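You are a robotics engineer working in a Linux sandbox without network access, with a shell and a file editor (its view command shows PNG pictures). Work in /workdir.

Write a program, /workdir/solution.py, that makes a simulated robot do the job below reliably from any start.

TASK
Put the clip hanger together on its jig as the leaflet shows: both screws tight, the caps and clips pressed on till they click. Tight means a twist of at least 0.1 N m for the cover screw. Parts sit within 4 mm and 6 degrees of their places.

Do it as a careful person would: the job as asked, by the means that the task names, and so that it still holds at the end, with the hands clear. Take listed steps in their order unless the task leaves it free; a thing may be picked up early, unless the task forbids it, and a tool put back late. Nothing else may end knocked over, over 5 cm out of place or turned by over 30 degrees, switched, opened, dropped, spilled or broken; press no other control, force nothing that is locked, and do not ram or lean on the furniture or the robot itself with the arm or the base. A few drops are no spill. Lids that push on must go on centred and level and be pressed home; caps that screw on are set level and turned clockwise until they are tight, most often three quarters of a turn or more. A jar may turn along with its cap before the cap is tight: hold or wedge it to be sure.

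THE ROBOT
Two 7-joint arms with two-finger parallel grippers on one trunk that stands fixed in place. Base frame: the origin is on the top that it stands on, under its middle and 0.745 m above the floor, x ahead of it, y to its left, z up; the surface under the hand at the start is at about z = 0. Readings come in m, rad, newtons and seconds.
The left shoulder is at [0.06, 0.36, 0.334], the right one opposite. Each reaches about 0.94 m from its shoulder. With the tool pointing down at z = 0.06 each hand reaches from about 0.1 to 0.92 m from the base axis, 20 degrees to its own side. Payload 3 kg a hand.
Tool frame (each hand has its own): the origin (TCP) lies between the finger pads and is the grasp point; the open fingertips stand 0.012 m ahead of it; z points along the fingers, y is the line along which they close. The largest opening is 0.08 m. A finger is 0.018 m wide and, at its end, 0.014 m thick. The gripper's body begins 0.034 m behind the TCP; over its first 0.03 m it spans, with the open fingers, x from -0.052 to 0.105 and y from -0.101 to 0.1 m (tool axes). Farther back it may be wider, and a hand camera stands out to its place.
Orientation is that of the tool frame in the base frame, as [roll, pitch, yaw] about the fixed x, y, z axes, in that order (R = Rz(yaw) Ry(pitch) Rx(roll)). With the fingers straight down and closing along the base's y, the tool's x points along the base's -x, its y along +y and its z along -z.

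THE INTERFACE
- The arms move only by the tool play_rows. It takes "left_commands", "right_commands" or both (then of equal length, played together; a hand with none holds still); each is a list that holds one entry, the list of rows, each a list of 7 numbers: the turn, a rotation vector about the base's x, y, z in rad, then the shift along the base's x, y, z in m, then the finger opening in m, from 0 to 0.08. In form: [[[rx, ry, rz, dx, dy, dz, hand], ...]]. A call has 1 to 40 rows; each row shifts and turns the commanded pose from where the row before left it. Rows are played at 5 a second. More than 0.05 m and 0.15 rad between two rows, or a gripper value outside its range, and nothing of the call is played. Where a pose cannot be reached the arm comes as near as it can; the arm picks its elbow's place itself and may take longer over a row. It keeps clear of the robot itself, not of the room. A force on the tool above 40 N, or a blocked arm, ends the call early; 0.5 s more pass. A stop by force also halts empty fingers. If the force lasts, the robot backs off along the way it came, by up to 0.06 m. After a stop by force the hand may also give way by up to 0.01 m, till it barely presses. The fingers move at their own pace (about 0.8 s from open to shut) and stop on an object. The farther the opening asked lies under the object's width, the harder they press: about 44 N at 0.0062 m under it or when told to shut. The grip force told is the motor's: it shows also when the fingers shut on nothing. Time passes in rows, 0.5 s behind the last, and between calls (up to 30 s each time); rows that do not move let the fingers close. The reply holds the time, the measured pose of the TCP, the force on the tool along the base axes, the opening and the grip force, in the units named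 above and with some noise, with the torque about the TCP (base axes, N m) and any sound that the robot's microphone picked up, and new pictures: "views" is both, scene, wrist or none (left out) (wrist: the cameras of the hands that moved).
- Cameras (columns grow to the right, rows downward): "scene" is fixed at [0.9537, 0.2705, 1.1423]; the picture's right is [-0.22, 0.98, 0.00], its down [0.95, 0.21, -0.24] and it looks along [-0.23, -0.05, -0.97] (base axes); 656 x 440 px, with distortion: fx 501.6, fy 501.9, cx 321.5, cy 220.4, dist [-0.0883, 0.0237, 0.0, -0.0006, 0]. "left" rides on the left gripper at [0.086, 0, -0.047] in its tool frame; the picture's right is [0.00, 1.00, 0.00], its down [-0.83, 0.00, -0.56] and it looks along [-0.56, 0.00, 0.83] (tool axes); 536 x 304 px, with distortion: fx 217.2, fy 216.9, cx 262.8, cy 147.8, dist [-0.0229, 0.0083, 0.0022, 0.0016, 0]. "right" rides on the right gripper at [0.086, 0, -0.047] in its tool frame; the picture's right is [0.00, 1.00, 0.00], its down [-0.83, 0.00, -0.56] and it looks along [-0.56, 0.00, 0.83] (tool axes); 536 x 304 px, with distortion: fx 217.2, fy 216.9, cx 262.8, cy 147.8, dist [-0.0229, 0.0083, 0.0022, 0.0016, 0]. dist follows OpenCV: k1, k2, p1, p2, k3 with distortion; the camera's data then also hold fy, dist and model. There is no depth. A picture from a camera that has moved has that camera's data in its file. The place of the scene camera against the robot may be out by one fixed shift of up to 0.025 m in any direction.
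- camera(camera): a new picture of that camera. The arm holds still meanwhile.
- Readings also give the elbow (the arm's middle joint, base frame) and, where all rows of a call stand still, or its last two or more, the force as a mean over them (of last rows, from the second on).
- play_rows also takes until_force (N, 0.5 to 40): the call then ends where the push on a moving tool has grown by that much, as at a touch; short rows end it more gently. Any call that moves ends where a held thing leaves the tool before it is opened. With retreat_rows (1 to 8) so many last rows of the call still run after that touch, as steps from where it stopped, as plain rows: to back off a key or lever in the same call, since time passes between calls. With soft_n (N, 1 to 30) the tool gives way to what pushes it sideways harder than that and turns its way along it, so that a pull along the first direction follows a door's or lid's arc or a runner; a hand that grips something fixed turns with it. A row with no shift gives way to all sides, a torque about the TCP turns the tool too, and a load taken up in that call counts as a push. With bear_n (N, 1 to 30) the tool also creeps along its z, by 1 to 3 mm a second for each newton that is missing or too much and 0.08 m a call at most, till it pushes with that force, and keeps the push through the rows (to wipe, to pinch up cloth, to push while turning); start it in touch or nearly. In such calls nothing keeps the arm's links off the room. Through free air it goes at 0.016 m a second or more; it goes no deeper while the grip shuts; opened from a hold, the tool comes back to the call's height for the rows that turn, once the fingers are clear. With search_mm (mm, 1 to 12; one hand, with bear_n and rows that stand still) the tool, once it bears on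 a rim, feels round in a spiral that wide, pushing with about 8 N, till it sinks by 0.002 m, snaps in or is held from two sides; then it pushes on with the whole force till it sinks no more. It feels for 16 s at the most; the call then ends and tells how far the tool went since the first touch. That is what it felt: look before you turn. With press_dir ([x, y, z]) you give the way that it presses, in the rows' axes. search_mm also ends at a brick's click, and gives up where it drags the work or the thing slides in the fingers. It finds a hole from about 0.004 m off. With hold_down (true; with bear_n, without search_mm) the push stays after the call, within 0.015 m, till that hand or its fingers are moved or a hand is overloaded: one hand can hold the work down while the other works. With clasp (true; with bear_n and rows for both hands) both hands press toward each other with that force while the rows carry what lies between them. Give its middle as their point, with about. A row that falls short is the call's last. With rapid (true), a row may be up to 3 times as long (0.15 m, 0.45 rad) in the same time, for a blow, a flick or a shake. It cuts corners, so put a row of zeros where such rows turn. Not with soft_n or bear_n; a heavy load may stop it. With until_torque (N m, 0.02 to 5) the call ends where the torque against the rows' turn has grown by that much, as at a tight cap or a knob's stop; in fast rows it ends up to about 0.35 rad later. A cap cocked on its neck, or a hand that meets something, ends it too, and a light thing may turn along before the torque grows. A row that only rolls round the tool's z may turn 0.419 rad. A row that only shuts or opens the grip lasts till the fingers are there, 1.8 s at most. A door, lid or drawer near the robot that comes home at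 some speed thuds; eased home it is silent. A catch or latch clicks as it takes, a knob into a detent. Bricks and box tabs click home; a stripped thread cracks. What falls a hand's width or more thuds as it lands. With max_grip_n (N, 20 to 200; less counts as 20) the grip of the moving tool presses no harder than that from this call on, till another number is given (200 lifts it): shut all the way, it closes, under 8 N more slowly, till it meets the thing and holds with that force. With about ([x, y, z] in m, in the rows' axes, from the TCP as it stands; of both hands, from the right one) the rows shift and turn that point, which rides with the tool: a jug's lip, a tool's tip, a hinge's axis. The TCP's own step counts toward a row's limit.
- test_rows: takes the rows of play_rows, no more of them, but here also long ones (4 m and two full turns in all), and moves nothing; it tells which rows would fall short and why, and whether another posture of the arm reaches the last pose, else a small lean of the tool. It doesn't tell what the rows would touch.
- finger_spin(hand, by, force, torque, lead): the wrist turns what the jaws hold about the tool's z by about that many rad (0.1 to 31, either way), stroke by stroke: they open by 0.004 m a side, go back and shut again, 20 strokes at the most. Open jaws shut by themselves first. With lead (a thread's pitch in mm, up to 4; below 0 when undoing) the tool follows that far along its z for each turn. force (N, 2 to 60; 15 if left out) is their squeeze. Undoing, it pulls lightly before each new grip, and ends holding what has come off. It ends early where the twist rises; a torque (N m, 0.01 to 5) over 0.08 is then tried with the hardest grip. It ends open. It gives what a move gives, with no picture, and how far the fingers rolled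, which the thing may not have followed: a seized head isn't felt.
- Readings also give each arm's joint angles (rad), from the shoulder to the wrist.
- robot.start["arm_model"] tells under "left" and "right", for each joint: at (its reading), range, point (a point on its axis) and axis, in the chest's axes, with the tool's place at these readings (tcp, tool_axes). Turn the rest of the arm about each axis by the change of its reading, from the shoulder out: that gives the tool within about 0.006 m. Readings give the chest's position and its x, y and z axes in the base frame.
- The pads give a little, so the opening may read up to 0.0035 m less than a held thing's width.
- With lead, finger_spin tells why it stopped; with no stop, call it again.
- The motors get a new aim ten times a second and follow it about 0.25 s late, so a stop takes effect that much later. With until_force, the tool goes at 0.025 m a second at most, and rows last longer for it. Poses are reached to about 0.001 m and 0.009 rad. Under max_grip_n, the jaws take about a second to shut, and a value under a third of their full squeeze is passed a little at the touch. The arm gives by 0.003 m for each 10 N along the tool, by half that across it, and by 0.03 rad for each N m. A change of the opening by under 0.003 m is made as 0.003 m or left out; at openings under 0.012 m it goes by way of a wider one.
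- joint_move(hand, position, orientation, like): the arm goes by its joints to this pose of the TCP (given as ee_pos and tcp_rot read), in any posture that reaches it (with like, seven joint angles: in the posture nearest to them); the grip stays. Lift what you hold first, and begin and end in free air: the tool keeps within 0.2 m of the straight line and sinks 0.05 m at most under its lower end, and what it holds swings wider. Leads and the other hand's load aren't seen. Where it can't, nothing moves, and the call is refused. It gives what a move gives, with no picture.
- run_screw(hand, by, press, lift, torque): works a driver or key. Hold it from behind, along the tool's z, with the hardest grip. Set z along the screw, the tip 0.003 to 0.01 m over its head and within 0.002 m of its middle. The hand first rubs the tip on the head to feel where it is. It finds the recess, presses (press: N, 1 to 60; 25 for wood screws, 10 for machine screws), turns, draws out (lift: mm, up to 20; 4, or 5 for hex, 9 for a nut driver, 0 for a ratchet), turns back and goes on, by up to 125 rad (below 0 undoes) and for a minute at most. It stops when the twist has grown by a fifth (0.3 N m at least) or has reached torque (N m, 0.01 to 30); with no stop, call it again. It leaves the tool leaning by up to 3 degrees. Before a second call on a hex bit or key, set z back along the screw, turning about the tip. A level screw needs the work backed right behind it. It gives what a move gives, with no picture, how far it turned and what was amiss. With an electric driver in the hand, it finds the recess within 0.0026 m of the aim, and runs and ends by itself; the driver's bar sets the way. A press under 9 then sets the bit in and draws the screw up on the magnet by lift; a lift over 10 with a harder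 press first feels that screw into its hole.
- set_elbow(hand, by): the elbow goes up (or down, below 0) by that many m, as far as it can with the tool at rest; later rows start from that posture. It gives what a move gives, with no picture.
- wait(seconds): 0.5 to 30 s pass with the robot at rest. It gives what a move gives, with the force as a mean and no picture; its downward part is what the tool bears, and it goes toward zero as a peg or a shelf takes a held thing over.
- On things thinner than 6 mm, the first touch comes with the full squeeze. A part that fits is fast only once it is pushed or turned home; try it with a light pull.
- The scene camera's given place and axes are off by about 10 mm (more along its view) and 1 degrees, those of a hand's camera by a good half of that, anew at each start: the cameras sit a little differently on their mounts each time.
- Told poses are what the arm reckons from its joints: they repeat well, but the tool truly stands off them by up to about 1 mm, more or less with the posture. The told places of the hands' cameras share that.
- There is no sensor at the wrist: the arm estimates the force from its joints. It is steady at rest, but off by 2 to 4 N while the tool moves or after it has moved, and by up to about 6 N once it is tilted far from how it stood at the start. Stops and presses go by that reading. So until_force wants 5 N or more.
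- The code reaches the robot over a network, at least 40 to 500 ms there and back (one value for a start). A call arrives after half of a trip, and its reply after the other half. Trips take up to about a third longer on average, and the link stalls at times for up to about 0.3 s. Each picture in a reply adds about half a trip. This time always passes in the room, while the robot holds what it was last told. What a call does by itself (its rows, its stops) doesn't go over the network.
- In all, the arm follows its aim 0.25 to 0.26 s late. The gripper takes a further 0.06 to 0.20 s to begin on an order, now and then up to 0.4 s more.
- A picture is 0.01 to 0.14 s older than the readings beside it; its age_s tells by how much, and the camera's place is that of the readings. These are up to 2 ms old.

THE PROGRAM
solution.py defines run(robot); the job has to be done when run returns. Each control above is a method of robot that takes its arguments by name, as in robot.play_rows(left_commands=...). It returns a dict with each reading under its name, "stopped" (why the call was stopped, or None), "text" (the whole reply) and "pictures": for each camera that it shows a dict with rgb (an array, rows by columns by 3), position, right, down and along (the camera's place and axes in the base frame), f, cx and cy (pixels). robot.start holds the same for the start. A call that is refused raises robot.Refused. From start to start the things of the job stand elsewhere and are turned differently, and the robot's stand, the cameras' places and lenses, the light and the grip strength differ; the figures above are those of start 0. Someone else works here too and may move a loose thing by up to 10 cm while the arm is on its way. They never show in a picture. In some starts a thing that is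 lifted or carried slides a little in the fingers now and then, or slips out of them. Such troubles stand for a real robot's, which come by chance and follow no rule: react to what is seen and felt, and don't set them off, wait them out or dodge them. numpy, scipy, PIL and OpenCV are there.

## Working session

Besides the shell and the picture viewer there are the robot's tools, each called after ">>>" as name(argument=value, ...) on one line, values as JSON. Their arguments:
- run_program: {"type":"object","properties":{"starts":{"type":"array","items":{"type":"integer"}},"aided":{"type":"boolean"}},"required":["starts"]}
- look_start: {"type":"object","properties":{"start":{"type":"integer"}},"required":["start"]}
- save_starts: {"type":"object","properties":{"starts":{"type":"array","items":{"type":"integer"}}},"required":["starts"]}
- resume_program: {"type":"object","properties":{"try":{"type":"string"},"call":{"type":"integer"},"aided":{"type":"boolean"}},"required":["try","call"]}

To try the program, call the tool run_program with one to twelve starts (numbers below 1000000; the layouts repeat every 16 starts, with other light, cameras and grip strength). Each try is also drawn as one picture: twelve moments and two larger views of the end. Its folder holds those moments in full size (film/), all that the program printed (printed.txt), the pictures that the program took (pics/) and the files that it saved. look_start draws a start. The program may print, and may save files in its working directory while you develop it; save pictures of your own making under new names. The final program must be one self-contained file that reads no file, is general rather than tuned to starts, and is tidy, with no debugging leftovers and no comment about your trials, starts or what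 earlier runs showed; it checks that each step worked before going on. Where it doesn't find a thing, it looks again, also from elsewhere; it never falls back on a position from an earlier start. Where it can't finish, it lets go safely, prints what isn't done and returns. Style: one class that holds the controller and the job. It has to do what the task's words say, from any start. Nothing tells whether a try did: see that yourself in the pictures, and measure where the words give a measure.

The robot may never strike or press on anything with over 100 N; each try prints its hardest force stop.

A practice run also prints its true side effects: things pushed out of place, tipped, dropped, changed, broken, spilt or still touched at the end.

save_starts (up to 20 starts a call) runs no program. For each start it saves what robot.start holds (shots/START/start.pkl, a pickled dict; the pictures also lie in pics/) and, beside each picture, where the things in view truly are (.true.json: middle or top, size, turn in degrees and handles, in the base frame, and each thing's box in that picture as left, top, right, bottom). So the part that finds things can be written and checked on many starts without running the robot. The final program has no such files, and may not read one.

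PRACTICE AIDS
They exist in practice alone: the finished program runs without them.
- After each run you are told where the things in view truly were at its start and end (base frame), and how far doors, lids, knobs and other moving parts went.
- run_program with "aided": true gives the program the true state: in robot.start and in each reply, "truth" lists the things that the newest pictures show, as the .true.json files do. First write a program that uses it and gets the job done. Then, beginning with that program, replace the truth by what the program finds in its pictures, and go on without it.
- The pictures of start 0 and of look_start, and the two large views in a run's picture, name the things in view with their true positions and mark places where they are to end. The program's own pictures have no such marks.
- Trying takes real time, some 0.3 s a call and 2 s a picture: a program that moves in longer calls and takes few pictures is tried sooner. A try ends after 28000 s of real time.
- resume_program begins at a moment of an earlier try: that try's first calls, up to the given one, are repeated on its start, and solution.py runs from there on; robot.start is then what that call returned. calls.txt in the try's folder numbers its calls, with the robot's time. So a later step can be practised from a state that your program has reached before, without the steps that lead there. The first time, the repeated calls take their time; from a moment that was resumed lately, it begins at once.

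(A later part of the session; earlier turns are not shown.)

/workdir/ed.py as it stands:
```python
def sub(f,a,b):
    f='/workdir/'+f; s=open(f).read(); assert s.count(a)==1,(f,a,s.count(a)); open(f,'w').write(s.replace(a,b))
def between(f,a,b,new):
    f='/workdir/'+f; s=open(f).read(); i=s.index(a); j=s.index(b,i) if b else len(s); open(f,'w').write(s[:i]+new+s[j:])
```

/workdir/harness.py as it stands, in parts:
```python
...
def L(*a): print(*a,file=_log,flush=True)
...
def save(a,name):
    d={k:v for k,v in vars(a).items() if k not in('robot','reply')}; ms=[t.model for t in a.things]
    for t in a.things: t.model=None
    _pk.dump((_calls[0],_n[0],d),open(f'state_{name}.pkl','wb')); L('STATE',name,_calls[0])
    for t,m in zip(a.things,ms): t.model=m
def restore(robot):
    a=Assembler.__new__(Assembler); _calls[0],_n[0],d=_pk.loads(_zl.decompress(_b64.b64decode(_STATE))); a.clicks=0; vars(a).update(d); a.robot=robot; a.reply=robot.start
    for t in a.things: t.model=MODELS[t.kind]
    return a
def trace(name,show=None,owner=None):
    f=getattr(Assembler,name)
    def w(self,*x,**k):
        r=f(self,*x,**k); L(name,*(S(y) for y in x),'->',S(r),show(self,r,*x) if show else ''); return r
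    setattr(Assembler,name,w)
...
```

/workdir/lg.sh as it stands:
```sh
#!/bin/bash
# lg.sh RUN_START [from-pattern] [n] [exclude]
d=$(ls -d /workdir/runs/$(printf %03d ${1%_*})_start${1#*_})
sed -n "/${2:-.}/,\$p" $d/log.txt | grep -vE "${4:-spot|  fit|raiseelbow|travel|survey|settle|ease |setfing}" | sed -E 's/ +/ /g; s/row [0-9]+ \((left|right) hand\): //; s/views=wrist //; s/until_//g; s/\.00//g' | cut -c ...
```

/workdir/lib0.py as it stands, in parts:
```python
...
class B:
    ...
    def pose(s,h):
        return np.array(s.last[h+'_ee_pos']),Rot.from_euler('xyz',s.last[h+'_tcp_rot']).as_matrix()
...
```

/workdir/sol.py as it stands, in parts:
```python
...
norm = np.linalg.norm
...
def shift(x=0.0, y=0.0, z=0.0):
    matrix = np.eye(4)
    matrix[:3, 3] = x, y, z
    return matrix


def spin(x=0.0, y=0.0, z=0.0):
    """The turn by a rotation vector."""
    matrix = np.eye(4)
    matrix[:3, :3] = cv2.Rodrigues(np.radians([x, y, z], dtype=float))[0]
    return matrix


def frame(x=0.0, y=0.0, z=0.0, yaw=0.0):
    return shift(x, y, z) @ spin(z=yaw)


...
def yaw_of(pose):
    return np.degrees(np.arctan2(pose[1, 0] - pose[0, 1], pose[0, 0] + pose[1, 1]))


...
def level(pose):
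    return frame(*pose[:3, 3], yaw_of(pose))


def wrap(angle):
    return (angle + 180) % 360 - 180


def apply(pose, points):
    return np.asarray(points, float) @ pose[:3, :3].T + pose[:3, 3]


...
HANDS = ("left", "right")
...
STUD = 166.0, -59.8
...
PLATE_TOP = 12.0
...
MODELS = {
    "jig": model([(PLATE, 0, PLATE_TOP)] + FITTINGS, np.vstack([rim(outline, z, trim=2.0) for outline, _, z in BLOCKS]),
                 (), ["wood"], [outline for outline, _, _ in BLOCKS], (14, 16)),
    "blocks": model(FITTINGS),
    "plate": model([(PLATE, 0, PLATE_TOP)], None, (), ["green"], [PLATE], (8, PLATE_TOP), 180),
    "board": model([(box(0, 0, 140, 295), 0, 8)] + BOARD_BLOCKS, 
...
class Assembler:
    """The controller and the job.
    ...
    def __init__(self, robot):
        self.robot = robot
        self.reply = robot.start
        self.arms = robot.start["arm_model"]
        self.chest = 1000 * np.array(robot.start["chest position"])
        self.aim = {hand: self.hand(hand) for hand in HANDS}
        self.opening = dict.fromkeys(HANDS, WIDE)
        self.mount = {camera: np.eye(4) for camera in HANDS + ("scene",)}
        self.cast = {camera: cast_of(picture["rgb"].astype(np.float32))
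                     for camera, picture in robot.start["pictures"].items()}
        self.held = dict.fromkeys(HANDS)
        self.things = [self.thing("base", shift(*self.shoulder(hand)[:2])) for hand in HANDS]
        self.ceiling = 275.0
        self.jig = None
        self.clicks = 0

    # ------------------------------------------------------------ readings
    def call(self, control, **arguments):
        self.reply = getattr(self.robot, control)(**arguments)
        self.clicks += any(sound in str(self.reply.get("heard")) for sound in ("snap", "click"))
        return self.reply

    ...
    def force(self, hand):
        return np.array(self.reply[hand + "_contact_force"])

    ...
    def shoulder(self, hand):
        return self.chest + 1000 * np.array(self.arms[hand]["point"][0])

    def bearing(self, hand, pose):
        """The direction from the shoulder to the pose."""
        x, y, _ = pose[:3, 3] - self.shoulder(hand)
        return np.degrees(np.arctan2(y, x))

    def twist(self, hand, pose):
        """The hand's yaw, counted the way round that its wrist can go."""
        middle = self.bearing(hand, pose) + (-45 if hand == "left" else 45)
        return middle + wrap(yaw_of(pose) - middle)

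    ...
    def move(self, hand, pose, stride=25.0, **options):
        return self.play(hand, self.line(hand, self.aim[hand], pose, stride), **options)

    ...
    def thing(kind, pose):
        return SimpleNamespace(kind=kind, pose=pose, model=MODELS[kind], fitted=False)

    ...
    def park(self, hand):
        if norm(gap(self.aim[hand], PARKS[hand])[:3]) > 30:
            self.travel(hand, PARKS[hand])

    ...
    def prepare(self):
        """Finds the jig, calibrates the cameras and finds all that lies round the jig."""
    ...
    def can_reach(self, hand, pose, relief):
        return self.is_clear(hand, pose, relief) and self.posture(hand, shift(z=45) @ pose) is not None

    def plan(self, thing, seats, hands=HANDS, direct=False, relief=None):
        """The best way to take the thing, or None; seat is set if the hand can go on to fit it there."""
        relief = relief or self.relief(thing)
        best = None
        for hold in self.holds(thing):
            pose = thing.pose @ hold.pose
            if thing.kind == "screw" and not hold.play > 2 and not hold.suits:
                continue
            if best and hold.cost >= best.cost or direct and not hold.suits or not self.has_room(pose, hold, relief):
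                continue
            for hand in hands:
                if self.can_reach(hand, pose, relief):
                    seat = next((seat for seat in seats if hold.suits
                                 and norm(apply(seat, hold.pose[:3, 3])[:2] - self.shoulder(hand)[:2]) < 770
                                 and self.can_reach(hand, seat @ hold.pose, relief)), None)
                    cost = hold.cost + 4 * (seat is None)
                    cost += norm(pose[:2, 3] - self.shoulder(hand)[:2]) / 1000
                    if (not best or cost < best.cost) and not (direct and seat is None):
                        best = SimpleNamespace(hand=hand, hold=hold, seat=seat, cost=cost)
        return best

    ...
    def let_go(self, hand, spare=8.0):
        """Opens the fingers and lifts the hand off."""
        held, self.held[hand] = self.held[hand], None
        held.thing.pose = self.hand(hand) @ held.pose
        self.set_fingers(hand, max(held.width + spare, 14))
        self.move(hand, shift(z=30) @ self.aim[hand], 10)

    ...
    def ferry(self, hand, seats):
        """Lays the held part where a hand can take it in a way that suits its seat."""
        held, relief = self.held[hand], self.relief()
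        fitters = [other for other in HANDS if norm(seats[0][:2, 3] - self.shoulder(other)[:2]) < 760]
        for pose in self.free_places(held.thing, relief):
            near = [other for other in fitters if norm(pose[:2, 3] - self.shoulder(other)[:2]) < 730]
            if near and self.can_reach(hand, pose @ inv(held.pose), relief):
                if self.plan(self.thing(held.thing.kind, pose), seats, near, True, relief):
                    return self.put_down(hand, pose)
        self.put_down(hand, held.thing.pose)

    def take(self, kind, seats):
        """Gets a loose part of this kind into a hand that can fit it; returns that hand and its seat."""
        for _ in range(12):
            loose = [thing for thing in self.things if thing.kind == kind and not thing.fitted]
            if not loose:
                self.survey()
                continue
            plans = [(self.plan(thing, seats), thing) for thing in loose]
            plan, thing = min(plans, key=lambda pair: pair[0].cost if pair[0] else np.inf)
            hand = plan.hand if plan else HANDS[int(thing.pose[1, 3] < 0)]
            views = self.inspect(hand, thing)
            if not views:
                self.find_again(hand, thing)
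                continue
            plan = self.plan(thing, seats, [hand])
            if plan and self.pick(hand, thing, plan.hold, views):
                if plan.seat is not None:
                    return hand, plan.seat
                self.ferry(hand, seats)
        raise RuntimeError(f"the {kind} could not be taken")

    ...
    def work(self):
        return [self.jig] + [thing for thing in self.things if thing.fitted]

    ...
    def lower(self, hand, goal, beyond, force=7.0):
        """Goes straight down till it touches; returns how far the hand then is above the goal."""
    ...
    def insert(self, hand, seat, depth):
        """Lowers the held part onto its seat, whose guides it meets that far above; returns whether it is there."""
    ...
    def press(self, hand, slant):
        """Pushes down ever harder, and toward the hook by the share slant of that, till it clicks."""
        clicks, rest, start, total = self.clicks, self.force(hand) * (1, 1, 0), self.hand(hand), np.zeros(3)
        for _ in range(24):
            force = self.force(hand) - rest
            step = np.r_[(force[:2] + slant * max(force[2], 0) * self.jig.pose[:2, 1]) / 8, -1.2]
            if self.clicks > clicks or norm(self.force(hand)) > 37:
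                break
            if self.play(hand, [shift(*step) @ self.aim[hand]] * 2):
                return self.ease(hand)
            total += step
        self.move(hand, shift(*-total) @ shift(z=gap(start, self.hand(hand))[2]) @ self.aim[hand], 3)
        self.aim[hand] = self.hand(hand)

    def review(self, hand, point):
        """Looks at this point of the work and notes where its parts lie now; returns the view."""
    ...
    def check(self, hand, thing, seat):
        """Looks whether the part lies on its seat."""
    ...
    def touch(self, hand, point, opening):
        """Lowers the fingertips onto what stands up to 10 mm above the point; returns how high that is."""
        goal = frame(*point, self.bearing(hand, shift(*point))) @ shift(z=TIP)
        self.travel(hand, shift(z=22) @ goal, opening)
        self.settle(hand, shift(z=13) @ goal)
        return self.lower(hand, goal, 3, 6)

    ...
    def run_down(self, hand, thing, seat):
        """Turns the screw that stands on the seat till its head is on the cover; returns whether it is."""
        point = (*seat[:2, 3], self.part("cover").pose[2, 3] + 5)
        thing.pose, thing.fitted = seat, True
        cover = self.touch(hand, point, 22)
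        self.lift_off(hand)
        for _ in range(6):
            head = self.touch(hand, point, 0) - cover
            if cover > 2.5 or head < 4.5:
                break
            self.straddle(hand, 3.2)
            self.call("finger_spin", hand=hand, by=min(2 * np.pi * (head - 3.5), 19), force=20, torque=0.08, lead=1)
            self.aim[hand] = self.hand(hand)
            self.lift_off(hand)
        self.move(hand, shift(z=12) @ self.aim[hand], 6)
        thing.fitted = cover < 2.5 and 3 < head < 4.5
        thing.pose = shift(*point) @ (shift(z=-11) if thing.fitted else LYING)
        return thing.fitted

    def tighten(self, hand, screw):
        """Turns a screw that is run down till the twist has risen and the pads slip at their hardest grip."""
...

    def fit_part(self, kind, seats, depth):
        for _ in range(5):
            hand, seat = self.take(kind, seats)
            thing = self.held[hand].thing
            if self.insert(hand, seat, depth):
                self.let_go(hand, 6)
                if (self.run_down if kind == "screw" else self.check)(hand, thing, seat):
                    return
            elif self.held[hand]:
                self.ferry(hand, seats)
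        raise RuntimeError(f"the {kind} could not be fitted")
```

```bash
cd /workdir && cat > /tmp/e1.py <<'EOF'
import sys; sys.path.insert(0,'/workdir')
from ed import *
sub('src/e_robot.py','self.clicks = 0\n','self.clicked = False\n')
sub('src/e_robot.py','self.clicks += any(','self.clicked |= any(')
sub('src/h_pick.py','''            if thing.kind == "screw" and not hold.play > 2 and not hold.suits:
                continue
''','''            if thing.kind == "screw" and not hold.play > 2 and not hold.suits:
                continue
''')
sub('src/h_pick.py','''                    seat = next((seat for seat in seats if hold.suits
                                 and norm(apply(seat, hold.pose[:3, 3])[:2] - self.shoulder(hand)[:2]) < 770
                                 and self.can_reach(hand, seat @ hold.pose, relief)), None)
                    cost = hold.cost + 4 * (seat is None)
                    cost += norm(pose[:2, 3] - self.shoulder(hand)[:2]) / 1000
''','''                    seat = self.best_seat(hand, hold, seats, relief)
                    cost = hold.cost + 4 * (seat is None) + self.distance(hand, pose) / 1000
''')
sub('src/h_pick.py','''    def plan(self''','''    def best_seat(self, hand, hold, seats, relief):
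        """Of the seats on which the hand can fit a part that it holds so, the easiest for its wrist; or None."""
        seats = sorted(seats, key=lambda seat: abs(self.twist(hand, seat @ hold.pose) - self.bearing(hand, seat)))
        return next((seat for seat in seats if hold.suits and self.distance(hand, seat @ hold.pose) < 770
                     and self.can_reach(hand, seat @ hold.pose, relief)), None)

    def plan(self''')
sub('src/h_pick.py','norm(seats[0][:2, 3] - self.shoulder(other)[:2]) < 760','self.distance(other, seats[0]) < 760')
sub('src/h_pick.py','norm(pose[:2, 3] - self.shoulder(other)[:2]) < 730','self.distance(other, pose) < 730')
sub('src/h_pick.py','HANDS[int(thing.pose[1, 3] < 0)]','self.nearest(thing.pose)')
sub('src/e_robot.py','''    def bearing(self''','''    def distance(self, hand, pose):
        return norm(pose[:2, 3] - self.shoulder(hand)[:2])

    def nearest(self, pose):
        return min(HANDS, key=lambda hand: self.distance(hand, pose))

    def bearing(self''')
sub('src/i_fit.py','''        clicks, rest, start, total = self.clicks, self.force(hand) * (1, 1, 0), self.hand(hand), np.zeros(3)''','''        rest, start, total = self.force(hand) * (1, 1, 0), self.hand(hand), np.zeros(3)''')
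sub('src/i_fit.py','if self.clicks > clicks or','if self.clicked or')
sub('src/i_fit.py','''        point = (*seat[:2, 3], self.part("cover").pose[2, 3] + 5)
''','''        self.let_go(hand, 6)
        point = (*seat[:2, 3], self.part("cover").pose[2, 3] + 5)
''')
between('src/i_fit.py','    def fit_part(',None,'''    def leave(self, hand, thing, seat):
        """Lets go of a part that only has to lie on its seat; returns whether it does."""
        self.let_go(hand, 6)
        return self.check(hand, thing, seat)

    def snap_on(self, hand, thing, seat):
        """Presses the held part on, with the fingertips if the grip won't do; returns whether it clicked home."""
        top, slant = ((0, 1, 14), 0.3) if thing.kind == "clip" else ((0, 0, 15.5), 0)
        self.press(hand, slant)
        self.let_go(hand, 6)
        if not self.clicked and self.check(hand, thing, seat):
            self.touch(hand, apply(seat, top), 0)
            self.press(hand, slant / 2)
            self.move(hand, shift(z=20) @ self.aim[hand], 6)
        thing.fitted = self.clicked and self.check(hand, thing, shift(z=-2) @ seat)
        return thing.fitted
''')
open('/workdir/src/j_job.py','w').write('''
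    # ------------------------------------------------------------ the job

    def studs(self):
        """Where the studs of the hanger's arms stand, by the side that they are on."""
        return {side: apply(self.part(kind).pose, (side * STUD[0], STUD[1], 14))
                for side, kind in ((1, "right arm"), (-1, "left arm"))}

    def place_of(self, kind, side):
        """The pose in which a part comes to rest on the work, before it is screwed or pressed home."""
        if kind == "yoke":
            return self.jig.pose @ shift(z=PLATE_TOP)
        if kind == "cap":
            return shift(*self.studs()[side][:2], 44)
        if kind == "clip":
            return level(self.part("bar").pose) @ shift(side * 85, -27, 2)
        if kind == "bar":
            right, left = self.studs().values()
            return frame(*(right + left) / 2, np.degrees(np.arctan2(*(right - left)[1::-1])))
        yoke, facing = self.part("yoke").pose, yaw_of(self.jig.pose)
        middle = frame(*yoke[:2, 3], 0, facing + wrap(2 * (yaw_of(yoke) - facing)) / 2)
        return middle @ {"cover": shift(z=30), "screw": shift(side * 24, 0, 28.5)}.get(kind, shift(z=16))

    def fit_part(self, kind, side, depth):
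        """Takes a part, fits it and makes sure that it sits; if not, takes it again."""
        finish = {"screw": self.run_down, "cap": self.snap_on, "clip": self.snap_on}.get(kind, self.leave)
        for _ in range(5):
            place = self.place_of(kind, side)
            seats = [place @ spin(z=yaw) for yaw in range(0, 360, max(MODELS[kind].turn, 30))]
            hand, seat = self.take(kind, seats)
            thing, self.clicked = self.held[hand].thing, False
            if self.insert(hand, seat, depth):
                if finish(hand, thing, seat):
                    return
            elif self.held[hand]:
                self.ferry(hand, seats)
        raise RuntimeError(f"the {kind} could not be fitted")

    def tighten_screws(self):
        for screw in self.work():
            if screw.kind == "screw":
                self.tighten(self.nearest(screw.pose), screw)
        self.review(self.nearest(self.jig.pose), apply(self.jig.pose, (0, -60, 30)))

    def withdraw(self):
        """Lays down whatever is still held and takes both hands away from the work."""
        for hand in HANDS:
            if self.held[hand]:
                self.ferry(hand, [self.jig.pose])
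            if self.held[hand]:
                self.lower(hand, shift(z=-self.hand(hand)[2, 3]) @ self.hand(hand), 0)
                self.let_go(hand)
            self.park(hand)

    def assemble(self):
        to_do = list(STEPS)
        try:
            self.prepare()
            while to_do:
                name, part = to_do[0]
                if part:
                    self.fit_part(*part)
                else:
                    self.tighten_screws()
                to_do.pop(0)
        except (RuntimeError, self.robot.Refused) as error:
            print(f"Stopped: {error}. Not done: {', '.join(name for name, _ in to_do)}.")
        else:
            print("The clip hanger is put together.")
        self.withdraw()


def run(robot):
    Assembler(robot).assemble()
''')
sub('src/b_models.py','SURE = ','''STEPS = [("yoke", ("yoke", 0, 5)), ("hook", ("hook", 0, 12)), ("right arm", ("right arm", 1, 19)),
         ("left arm", ("left arm", -1, 19)), ("cover", ("cover", 0, 5)), ("right screw", ("screw", 1, 6.5)),
         ("left screw", ("screw", -1, 6.5)), ("tightening of the screws", None), ("bar", ("bar", 0, 19)),
         ("right cap", ("cap", 1, 5)), ("left cap", ("cap", -1, 5)), ("right clip", ("clip", 1, 10)),
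         ("left clip", ("clip", -1, 10))]
SURE = ''')
EOF
python3 /tmp/e1.py && cat > x_dev.py <<'EOF'
import time as _time
def has(a,k,n=1): return sum(t.kind==k and t.fitted for t in a.things)>=n
for _x in('touch','run_down','snap_on','survey','ferry','tighten'): trace(_x)
_fp=Assembler.fit_part; _ts=Assembler.tighten_screws; _pr=Assembler.prepare; _times=[]
def _done(self,name):
    self.done=getattr(self,'done',[])+[name]; save(self,name); _times.append('%s %d/%d'%(name,_calls[0],self.reply['time_s']))
def _fit_part(self,kind,side,depth):
    name=kind.replace(' ','')+{0:'',1:'1',-1:'2'}[side*(' ' not in kind)]
    if name not in self.done: L('STEP',name); _fp(self,kind,side,depth); _done(self,name)
def _tighten(self):
    if 'tight' not in self.done: L('STEP tight'); _ts(self); _done(self,'tight')
def _prepare(self):
    if 'prep' not in getattr(self,'done',[]): _pr(self); _done(self,'prep')
Assembler.fit_part=_fit_part; Assembler.tighten_screws=_tighten; Assembler.prepare=_prepare
def _guard(name):
    f=getattr(Assembler,name)
    def w(self,*x,**k):
        if _calls[0]>LIMIT and not getattr(self,'over',0): self.over=1; raise RuntimeError('call limit')
        return f(self,*x,**k)
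    setattr(Assembler,name,w)
LIMIT=1100; _guard('inspect'); _guard('survey')
def run(robot):
    a=restore(robot) if _STATE else Assembler(robot); t0=_time.time()
    try: a.assemble()
    except Exception as e: L(_tb.format_exc()); print(_tb.format_exc()[-400:])
    L('END',' '.join(_times)); print(_times[-1:],_calls[0],'calls %.0fs real'%(_time.time()-t0))
EOF
sed -i 's/a.clicks=0; //' harness.py && python3 build.py x_dev.py && python3 -m pyflakes sol.py 2>/dev/null | head; cat t6.py | head -40
```

```text
exec(open('dv.py').read())
import json
SEATS={'yoke':[shift(z=12)],'hook':[shift(z=16)],'left arm':[shift(z=16)],'right arm':[shift(z=16)],'cover':[shift(z=30)],'bar':[shift(0,-59,30)],'cap':[frame(-166,-59,42,y) for y in(0,90,180,270)],'clip':[shift(-85,-87,30)]}
for n in range(16):
    class R: start=pickle.load(open(f'shots/{n}/start.pkl','rb'))
    a=Assembler(R); a.ceiling=0.; S={}
    for m in [n]+[q for q in range(100,140) if q%16==n]:
      for c in('scene','left','right'):
        for k,T,p,t in true_things(json.load(open(f'shots/{m}/pics/000_{c}.true.json'))):
            if k!='screw' and not any(k==kk and norm(p-np.array(pp))<15 for kk,pp in S): S[k,tuple(p)]=T
    J=frame(665,170,0,90) if n!=9 else frame(415,20,0,90)
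    if n==9: S['leaflet',0]=frame(194,-58,0,88)@shift(0,-96); S['screwdriver',0]=shift(209,469)
    a.jig=TH('jig',J); a.things+=[a.jig]+[TH(k,shift(z=max(0,-T[2,3]) if k=='hook' else round(T[2,3]-.3)-T[2,3])@T) for (k,_),T in S.items()]
    o=[]; t0=time.time()
    for t in a.things:
        if t.kind in SEATS:
            p=a.plan(t,[J@s for s in SEATS[t.kind]])
            o.append(t.kind[:4]+(':NONE' if p is None else ':%s%s%.1f/%d'%(p.hand[0],'*' if p.seat is not None else '',p.hold.cost,tilt_of(p.hold.pose))))
    print(n,' '.join(o),round(time.time()-t0))
```

>>> run_program(starts=[208,209,210,211,212,213,214,215], aided=true)

```text
start 208: the program ran to its end; ended at 460 s after 143 calls; force stops 0; side effects: none; picture: runs/033_start208/film.png
truly, at the start (base frame, m): pinned yoke middle [0.85, -0.16, 0.012], turned 89.0 degrees; brass hook middle [0.473, -0.292, 0.005], turned 87.0 degrees; left hanger arm middle [0.822, 0.209, 0.017], turned 59.0 degrees; right hanger arm middle [0.734, 0.422, 0.017], turned 21.0 degrees; yoke cover middle [0.585, -0.165, 0.021], turned 180.0 degrees; cranked trouser bar middle [0.671, 0.536, 0.008], turned 180.0 degrees; cover screw middle [0.725, -0.074, 0.004], turned -48.0 degrees; cover screw middle [0.707, -0.266, 0.012], turned 18.0 degrees; domed cap middle [0.462, -0.112, 0.008], turned -164.0 degrees; trouser clip middle [0.631, 0.637, 0.007], turned 163.0 degrees; domed cap middle [0.505, 0.187, 0.008], turned -133.0 degrees; trouser clip middle [0.475, 0.336, 0.007], turned -39.0 degrees; stubby screwdriver middle [0.501, 0.636, 0.052], turned -77.0 degrees; screwdriver stand middle [0.5, 0.638, 0.019], turned 106.0 degrees; leaflet middle [0.307, 0.21, 0.133], turned 95.0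 degrees; fittings board middle [0.667, -0.205, 0.009], turned 90.0 degrees
truly, at the end (base frame, m): pinned yoke middle [0.665, 0.17, 0.024], turned -90.0 degrees; brass hook middle [0.508, -0.193, 0.011], turned 88.0 degrees; left hanger arm middle [0.822, 0.209, 0.017], turned 59.0 degrees; right hanger arm middle [0.734, 0.422, 0.017], turned 21.0 degrees; yoke cover middle [0.585, -0.165, 0.021], turned 180.0 degrees; cranked trouser bar middle [0.671, 0.536, 0.008], turned 180.0 degrees; cover screw middle [0.725, -0.074, 0.004], turned -48.0 degrees; cover screw middle [0.707, -0.266, 0.012], turned 18.0 degrees; domed cap middle [0.462, -0.112, 0.008], turned -164.0 degrees; trouser clip middle [0.631, 0.637, 0.007], turned 163.0 degrees; domed cap middle [0.505, 0.187, 0.008], turned -133.0 degrees; trouser clip middle [0.475, 0.336, 0.007], turned -39.0 degrees; stubby screwdriver middle [0.501, 0.636, 0.052], turned -77.0 degrees; screwdriver stand middle [0.5, 0.638, 0.019], turned 106.0 degrees
Stopped: the hook could not be taken. Not done: hook, right arm, left arm, cover, right screw, left screw, tightening of the screws, bar, right cap, left cap, right clip, left clip.
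['yoke 106/353'] 143 calls 548s real

start 209: the program ran to its end; ended at 670 s after 268 calls; force stops 0; side effects: none; picture: runs/033_start209/film.png
truly, at the start (base frame, m): pinned yoke middle [0.848, -0.22, 0.012], turned 90.0 degrees; brass hook middle [0.602, -0.273, 0.011], turned -152.0 degrees; left hanger arm middle [0.672, -0.077, 0.017], turned 157.0 degrees; right hanger arm middle [0.71, 0.419, 0.017], turned 24.0 degrees; yoke cover middle [0.576, -0.158, 0.021], turned -177.0 degrees; cranked trouser bar middle [0.655, 0.533, 0.008], turned 179.0 degrees; cover screw middle [0.803, -0.189, 0.012], turned -21.0 degrees; cover screw middle [0.774, -0.292, 0.004], turned -16.0 degrees; domed cap middle [0.493, 0.114, 0.008], turned -21.0 degrees; trouser clip middle [0.783, 0.666, 0.007], turned -168.0 degrees; domed cap middle [0.707, 0.608, 0.008], turned -143.0 degrees; trouser clip middle [0.484, 0.391, 0.007], turned -167.0 degrees; fittings board middle [0.661, -0.194, 0.009], turned 93.0 degrees; stubby screwdriver middle [0.549, 0.625, 0.052], turned -105.0 degrees; screwdriver stand middle [0.549, 0.627, 0.019], turned 78.0 degrees; leaflet middle [0.291, 0.108, 0.133], turned 89.0 degrees
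truly, at the end (base frame, m): pinned yoke middle [0.665, 0.17, 0.024], turned -90.0 degrees; brass hook middle [0.621, 0.17, 0.023], turned 91.0 degrees; left hanger arm middle [0.693, 0.074, 0.033], turned 89.0 degrees; right hanger arm middle [0.694, 0.266, 0.033], turned 90.0 degrees; yoke cover middle [0.576, -0.158, 0.021], turned -177.0 degrees; cranked trouser bar middle [0.655, 0.533, 0.008], turned 179.0 degrees; cover screw middle [0.774, -0.292, 0.004], turned -16.0 degrees; domed cap middle [0.493, 0.114, 0.008], turned -21.0 degrees; trouser clip middle [0.783, 0.666, 0.007], turned -168.0 degrees; domed cap middle [0.707, 0.608, 0.008], turned -143.0 degrees; trouser clip middle [0.484, 0.391, 0.007], turned -167.0 degrees; stubby screwdriver middle [0.549, 0.625, 0.052], turned -105.0 degrees; screwdriver stand middle [0.549, 0.627, 0.019], turned 78.0 degrees
Stopped: the left arm could not be fitted. Not done: left arm, cover, right screw, left screw, tightening of the screws, bar, right cap, left cap, right clip, left clip.
['rightarm 170/469'] 268 calls 816s real

start 210: the program ran to its end; ended at 244 s after 78 calls; force stops 0; side effects: none; picture: runs/033_start210/film.png
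truly, at the start (base frame, m): pinned yoke middle [0.74, -0.165, 0.02], turned 180.0 degrees; brass hook middle [0.784, -0.252, 0.017], turned 97.0 degrees; left hanger arm middle [0.736, -0.052, 0.017], turned -18.0 degrees; right hanger arm middle [0.711, 0.421, 0.017], turned -7.0 degrees; yoke cover middle [0.585, -0.165, 0.021], turned 180.0 degrees; cranked trouser bar middle [0.602, 0.532, 0.008], turned 177.0 degrees; cover screw middle [0.821, -0.154, 0.004], turned 8.0 degrees; domed cap middle [0.516, -0.006, 0.008], turned -47.0 degrees; trouser clip middle [0.761, 0.612, 0.007], turned 175.0 degrees; domed cap middle [0.702, 0.601, 0.008], turned -30.0 degrees; trouser clip middle [0.697, 0.68, 0.007], turned 177.0 degrees; fittings board middle [0.667, -0.205, 0.009], turned 90.0 degrees; leaflet middle [0.326, 0.165, 0.133], turned 94.0 degrees; stubby screwdriver middle [0.563, 0.639, 0.052], turned -93.0 degrees; screwdriver stand middle [0.563, 0.641, 0.019], turned 91.0 degrees
truly, at the end (base frame, m): pinned yoke middle [0.74, -0.165, 0.02], turned 180.0 degrees; brass hook middle [0.784, -0.252, 0.017], turned 97.0 degrees; left hanger arm middle [0.736, -0.052, 0.017], turned -18.0 degrees; right hanger arm middle [0.711, 0.421, 0.017], turned -7.0 degrees; yoke cover middle [0.585, -0.165, 0.021], turned 180.0 degrees; cranked trouser bar middle [0.602, 0.532, 0.008], turned 177.0 degrees; cover screw middle [0.44, -0.131, 0.004], turned -8.0 degrees; cover screw middle [0.821, -0.154, 0.004], turned 8.0 degrees; domed cap middle [0.516, -0.006, 0.008], turned -47.0 degrees; trouser clip middle [0.761, 0.612, 0.007], turned 175.0 degrees; domed cap middle [0.702, 0.601, 0.008], turned -30.0 degrees; trouser clip middle [0.697, 0.68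, 0.007], turned 177.0 degrees; stubby screwdriver middle [0.563, 0.639, 0.052], turned -93.0 degrees; screwdriver stand middle [0.563, 0.641, 0.019], turned 91.0 degrees
Stopped: the left camera could not be calibrated. Not done: yoke, hook, right arm, left arm, cover, right screw, left screw, tightening of the screws, bar, right cap, left cap, right clip, left clip.
[] 78 calls 215s real

start 211: the program ran to its end; ended at 1543 s after 589 calls; force stops 0; side effects: none; picture: runs/033_start211/film.png
truly, at the start (base frame, m): pinned yoke middle [0.712, -0.198, 0.02], turned 167.0 degrees; brass hook middle [0.576, -0.331, 0.009], turned 143.0 degrees; left hanger arm middle [0.676, -0.074, 0.017], turned 157.0 degrees; right hanger arm middle [0.83, 0.252, 0.017], turned -73.0 degrees; yoke cover middle [0.561, -0.164, 0.021], turned 167.0 degrees; cranked trouser bar middle [0.8, 0.561, 0.008], turned 95.0 degrees; cover screw middle [0.827, -0.008, 0.004], turned -30.0 degrees; cover screw middle [0.771, -0.353, 0.004], turned 156.0 degrees; domed cap middle [0.828, -0.087, 0.008], turned -28.0 degrees; trouser clip middle [0.565, 0.453, 0.007], turned -178.0 degrees; domed cap middle [0.524, 0.508, 0.008], turned -52.0 degrees; trouser clip middle [0.59, 0.6, 0.007], turned 4.0 degrees; stubby screwdriver middle [0.417, 0.589, 0.052], turned -104.0 degrees; fittings board middle [0.633, -0.221, 0.009], turned 77.0 degrees; screwdriver stand middle [0.418, 0.591, 0.019], turned 79.0 degrees; leaflet middle [0.368, 0.149, 0.133], turned 106.0 degrees
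truly, at the end (base frame, m): pinned yoke middle [0.665, 0.17, 0.024], turned 90.0 degrees; brass hook middle [0.62, 0.17, 0.023], turned 90.0 degrees; left hanger arm middle [0.693, 0.074, 0.033], turned 90.0 degrees; right hanger arm middle [0.693, 0.267, 0.033], turned 90.0 degrees; yoke cover middle [0.664, 0.17, 0.032], turned -90.0 degrees; cranked trouser bar middle [0.737, 0.17, 0.038], turned 90.0 degrees; cover screw middle [0.665, 0.146, 0.031], turned 89.0 degrees; cover screw middle [0.665, 0.194, 0.031], turned 45.0 degrees; domed cap middle [0.828, -0.087, 0.008], turned -28.0 degrees; trouser clip middle [0.565, 0.453, 0.007], turned -178.0 degrees; domed cap middle [0.524, 0.508, 0.008], turned -52.0 degrees; trouser clip middle [0.59, 0.6, 0.007], turned 4.0 degrees; stubby screwdriver middle [0.417, 0.589, 0.052], turned -104.0 degrees; screwdriver stand middle [0.418, 0.591, 0.019], turned 79.0 degrees
Stopped: the bar could not be fitted. Not done: bar, right cap, left cap, right clip, left clip.
['tight 493/1325'] 589 calls 1850s real

start 212: the program ran to its end; ended at 2349 s after 758 calls; force stops 0; side effects: none; picture: runs/033_start212/film.png
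truly, at the start (base frame, m): pinned yoke middle [0.788, -0.081, 0.012], turned 18.0 degrees; brass hook middle [0.603, -0.342, 0.005], turned -151.0 degrees; left hanger arm middle [0.824, 0.091, 0.017], turned -94.0 degrees; right hanger arm middle [0.723, 0.436, 0.017], turned 14.0 degrees; yoke cover middle [0.585, -0.165, 0.021], turned -180.0 degrees; cranked trouser bar middle [0.65, 0.52, 0.008], turned 180.0 degrees; cover screw middle [0.582, -0.06, 0.004], turned -54.0 degrees; cover screw middle [0.684, -0.159, 0.012], turned -58.0 degrees; domed cap middle [0.687, -0.065, 0.008], turned -89.0 degrees; trouser clip middle [0.359, 0.377, 0.007], turned -28.0 degrees; domed cap middle [0.596, 0.418, 0.008], turned 148.0 degrees; trouser clip middle [0.719, 0.703, 0.007], turned 59.0 degrees; fittings board middle [0.667, -0.205, 0.009], turned 90.0 degrees; stubby screwdriver middle [0.667, 0.601, 0.052], turned -65.0 degrees; screwdriver stand middle [0.667, 0.603, 0.019], turned 119.0 degrees; leaflet middle [0.308, 0.056, 0.133], turned 88.0 degrees
truly, at the end (base frame, m): pinned yoke middle [0.665, 0.17, 0.024], turned 90.0 degrees; brass hook middle [0.621, 0.17, 0.023], turned 91.0 degrees; left hanger arm middle [0.694, 0.074, 0.033], turned 90.0 degrees; right hanger arm middle [0.693, 0.267, 0.033], turned 90.0 degrees; yoke cover middle [0.665, 0.17, 0.032], turned 90.0 degrees; cranked trouser bar middle [0.757, 0.157, 0.035], turned 91.0 degrees; cover screw middle [0.665, 0.194, 0.031], turned 88.0 degrees; cover screw middle [0.665, 0.146, 0.031], turned 73.0 degrees; domed cap middle [0.687, -0.065, 0.008], turned -89.0 degrees; trouser clip middle [0.359, 0.377, 0.007], turned -28.0 degrees; domed cap middle [0.596, 0.418, 0.008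], turned 148.0 degrees; trouser clip middle [0.719, 0.703, 0.007], turned 59.0 degrees; stubby screwdriver middle [0.667, 0.601, 0.052], turned -65.0 degrees; screwdriver stand middle [0.667, 0.603, 0.019], turned 119.0 degrees
Stopped: the bar could not be taken. Not done: bar, right cap, left cap, right clip, left clip.
['tight 425/1224'] 758 calls 2607s real

start 213: the program ran to its end; ended at 3264 s after 1122 calls; force stops 1, the hardest at 40 N; side effects: none; picture: runs/033_start213/film.png
truly, at the start (base frame, m): pinned yoke middle [0.703, -0.14, 0.02], turned -178.0 degrees; brass hook middle [0.744, -0.347, 0.005], turned 142.0 degrees; left hanger arm middle [0.797, 0.039, 0.017], turned 70.0 degrees; right hanger arm middle [0.735, 0.406, 0.017], turned 14.0 degrees; yoke cover middle [0.548, -0.145, 0.021], turned -178.0 degrees; cranked trouser bar middle [0.65, 0.519, 0.008], turned 180.0 degrees; cover screw middle [0.835, -0.176, 0.004], turned -62.0 degrees; cover screw middle [0.744, -0.258, 0.004], turned -106.0 degrees; domed cap middle [0.414, -0.038, 0.008], turned -111.0 degrees; trouser clip middle [0.748, 0.63, 0.007], turned -72.0 degrees; domed cap middle [0.467, 0.296, 0.008], turned -38.0 degrees; trouser clip middle [0.59, 0.629, 0.007], turned -63.0 degrees; leaflet middle [0.311, 0.223, 0.133], turned 90.0 degrees; fittings board middle [0.632, -0.183, 0.009], turned 92.0 degrees; stubby screwdriver middle [0.452, 0.591, 0.052], turned -85.0 degrees; screwdriver stand middle [0.452, 0.593, 0.019], turned 98.0 degrees
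truly, at the end (base frame, m): brass hook middle [0.62, 0.169, 0.023], turned 90.0 degrees; left hanger arm middle [0.693, 0.073, 0.033], turned 90.0 degrees; right hanger arm middle [0.693, 0.266, 0.033], turned 90.0 degrees; yoke cover middle [0.665, 0.17, 0.033], turned 90.0 degrees; cranked trouser bar middle [0.736, 0.169, 0.038], turned 90.0 degrees; domed cap middle [0.724, 0.003, 0.05], turned 89.0 degrees; trouser clip middle [0.762, 0.228, 0.04], turned 89.0 degrees; domed cap middle [0.724, 0.336, 0.05], turned 123.0 degrees; trouser clip middle [0.762, 0.254, 0.039], turned 91.0 degrees; stubby screwdriver middle [0.452, 0.591, 0.052], turned -86.0 degrees; screwdriver stand middle [0.452, 0.593, 0.019], turned 98.0 degrees
Stopped: call limit. Not done: left clip.
['clip1 872/2515'] 1122 calls 4288s real

start 214: the program ran to its end; ended at 1418 s after 555 calls; force stops 4, the hardest at 53 N; side effects: none; picture: runs/033_start214/film.png
truly, at the start (base frame, m): pinned yoke middle [0.67, -0.174, 0.02], turned 177.0 degrees; brass hook middle [0.415, -0.261, 0.01], turned 121.0 degrees; left hanger arm middle [0.73, -0.077, 0.017], turned 177.0 degrees; right hanger arm middle [0.697, 0.425, 0.017], turned 18.0 degrees; yoke cover middle [0.516, -0.165, 0.021], turned 177.0 degrees; cranked trouser bar middle [0.559, 0.531, 0.008], turned -179.0 degrees; cover screw middle [0.672, -0.365, 0.004], turned -49.0 degrees; cover screw middle [0.747, -0.219, 0.008], turned 15.0 degrees; domed cap middle [0.519, 0.094, 0.008], turned -150.0 degrees; trouser clip middle [0.698, 0.673, 0.007], turned -139.0 degrees; domed cap middle [0.555, 0.403, 0.008], turned 79.0 degrees; trouser clip middle [0.706, 0.592, 0.007], turned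 80.0 degrees; fittings board middle [0.596, -0.21, 0.009], turned 87.0 degrees; stubby screwdriver middle [0.498, 0.632, 0.052], turned -96.0 degrees; leaflet middle [0.389, 0.185, 0.133], turned 90.0 degrees; screwdriver stand middle [0.498, 0.634, 0.019], turned 88.0 degrees
truly, at the end (base frame, m): pinned yoke middle [0.665, 0.17, 0.024], turned -90.0 degrees; brass hook middle [0.62, 0.17, 0.023], turned 90.0 degrees; left hanger arm middle [0.693, 0.073, 0.033], turned 90.0 degrees; right hanger arm middle [0.693, 0.266, 0.033], turned 90.0 degrees; yoke cover middle [0.665, 0.17, 0.033], turned 90.0 degrees; cranked trouser bar middle [0.559, 0.531, 0.008], turned -179.0 degrees; cover screw middle [0.665, 0.194, 0.032], turned 128.0 degrees; cover screw middle [0.746, -0.219, 0.008], turned 15.0 degrees; domed cap middle [0.519, 0.094, 0.008], turned -150.0 degrees; trouser clip middle [0.698, 0.673, 0.007], turned -139.0 degrees; domed cap middle [0.555, 0.403, 0.008], turned 79.0 degrees; trouser clip middle [0.706, 0.592, 0.007], turned 80.0 degrees; leaflet middle [0.385, 0.183, 0.133], turned 89.0 degrees; fittings board middle [0.596, -0.21, 0.009], turned 87.0 degrees
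Stopped: the screw could not be taken. Not done: right screw, left screw, tightening of the screws, bar, right cap, left cap, right clip, left clip.
['cover 209/546'] 555 calls 1804s real

start 215: the program ran to its end; ended at 1551 s after 457 calls; force stops 2, the hardest at 40 N; side effects: none; picture: runs/033_start215/film.png
truly, at the start (base frame, m): pinned yoke middle [0.707, -0.36, 0.012], turned -149.0 degrees; brass hook middle [0.438, -0.097, 0.005], turned -159.0 degrees; left hanger arm middle [0.676, -0.073, 0.017], turned 158.0 degrees; right hanger arm middle [0.72, 0.417, 0.017], turned 27.0 degrees; yoke cover middle [0.574, -0.145, 0.021], turned 177.0 degrees; cranked trouser bar middle [0.655, 0.53, 0.008], turned -179.0 degrees; cover screw middle [0.839, -0.152, 0.004], turned 103.0 degrees; cover screw middle [0.843, 0.003, 0.004], turned -34.0 degrees; domed cap middle [0.526, 0.014, 0.008], turned 72.0 degrees; trouser clip middle [0.731, 0.628, 0.007], turned 31.0 degrees; domed cap middle [0.826, 0.202, 0.008], turned -17.0 degrees; trouser clip middle [0.567, 0.424, 0.007], turned -46.0 degrees; fittings board middle [0.654, -0.189, 0.009], turned 87.0 degrees; stubby screwdriver middle [0.618, 0.616, 0.052], turned -129.0 degrees; leaflet middle [0.307, 0.201, 0.133], turned 92.0 degrees; screwdriver stand middle [0.62, 0.618, 0.019], turned 54.0 degrees
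truly, at the end (base frame, m): pinned yoke middle [0.665, 0.17, 0.024], turned -90.0 degrees; brass hook middle [0.621, 0.17, 0.023], turned 91.0 degrees; left hanger arm middle [0.694, 0.074, 0.033], turned 90.0 degrees; right hanger arm middle [0.694, 0.267, 0.033], turned 90.0 degrees; yoke cover middle [0.665, 0.17, 0.033], turned -89.0 degrees; cranked trouser bar middle [0.655, 0.53, 0.008], turned -179.0 degrees; cover screw middle [0.665, 0.194, 0.032], turned -163.0 degrees; cover screw middle [0.669, 0.142, 0.039], turned -151.0 degrees; domed cap middle [0.526, 0.014, 0.008], turned 72.0 degrees; trouser clip middle [0.731, 0.628, 0.007], turned 31.0 degrees; domed cap middle [0.826, 0.202, 0.008], turned -17.0 degrees; trouser clip middle [0.567, 0.424, 0.007], turned -46.0 degrees; stubby screwdriver middle [0.618, 0.616, 0.052], turned -129.0 degrees; screwdriver stand middle [0.62, 0.618, 0.019], turned 54.0 degrees
Stopped: the screw could not be taken. Not done: left screw, tightening of the screws, bar, right cap, left cap, right clip, left clip.
['screw1 281/875'] 457 calls 1932s real
```

```bash
cd /workdir; ./lg.sh 33_208 'STEP hook' 45 'spot|  fit|raiseelbow|travel|settle|ease |setfing|#' 150; echo; ./lg.sh 33_209 'STEP leftarm' 40 'spot|raiseelbow|travel|settle|ease |setfing|#|  fit (refine|locate|measureheld)' 200
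```

```text
STEP hook
END prep 73/238 yoke 106/353

STEP leftarm
END prep 74/216 yoke 108/321 hook 145/412 rightarm 170/469
```

```bash
cd /workdir && cat > lg.sh <<'EOF'
#!/bin/bash
# lg.sh RUN_START [from-pattern] [n] [exclude] [width]   (exclude 'q' = only traces, no calls)
d=$(ls -d /workdir/runs/$(printf %03d ${1%_*})_start${1#*_})
x="${4:-spot|  fit|raiseelbow|travel|settle|ease |setfing}"
[ "$x" = q ] && x='^  '
sed -n "/${2:-.}/,\$p" $d/log.txt | grep -vE "$x" | sed -E 's/ +/ /g; s/row [0-9]+ \((left|right) hand\): //; s/views=wrist //; s/until_//g; s/\.00//g' | cut -c1-${5:-170} | head -${3:-60}
EOF
grep -v '^  ' runs/033_start208/log.txt | head -30 | cut -c1-200; grep -c . runs/033_start208/log.txt; head -c 600 runs/033_start208/log.txt
```

```text
survey -> None 
STATE prep 73
STEP yoke
ferry right [(664.3 170.1 12.0 y90.0 t0.0) (664.3 170.1 12.0 y-90.0 t0.0)] -> None 
STATE yoke 106
STEP hook
END prep 73/238 yoke 106/353
150
   #1 9s travel r   (430.1 -480.3 320.3 y-0.0 t0.0) w80.0 F [-1. -0.  2.]  
   #2 13s travel l   (647.0 166.8 315.5 y-0.1 t24.8) w80.0 F [-1.  0. -1.]  
   #3 14s findjig l  views=wrist (647.0 167.1 315.7 y-0.0 t24.7) w80.0 F [-1.  0. -1.]  
   #4 20s travel l   (557.2 595.6 297.6 y-0.0 t24.7) w80.0 F [-2.  1. -1.]  
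   #5 21s prepare l  views=wrist (557.4 595.5 298.1 y-0.1 t24.7) w80.0 F [-1.  1. -1.]  
   #6 28s travel l   (517.8 296.8 322.0 y-179.9 t0.1) w80.0 F [-1.  2. -1.]  
   #7 29s prepare l  views=wrist (517.8 296.9 322.0 y-179.9 t0.1) w80.0 F [-1.  2. -1.]  
   #8 36s travel l   (43
```

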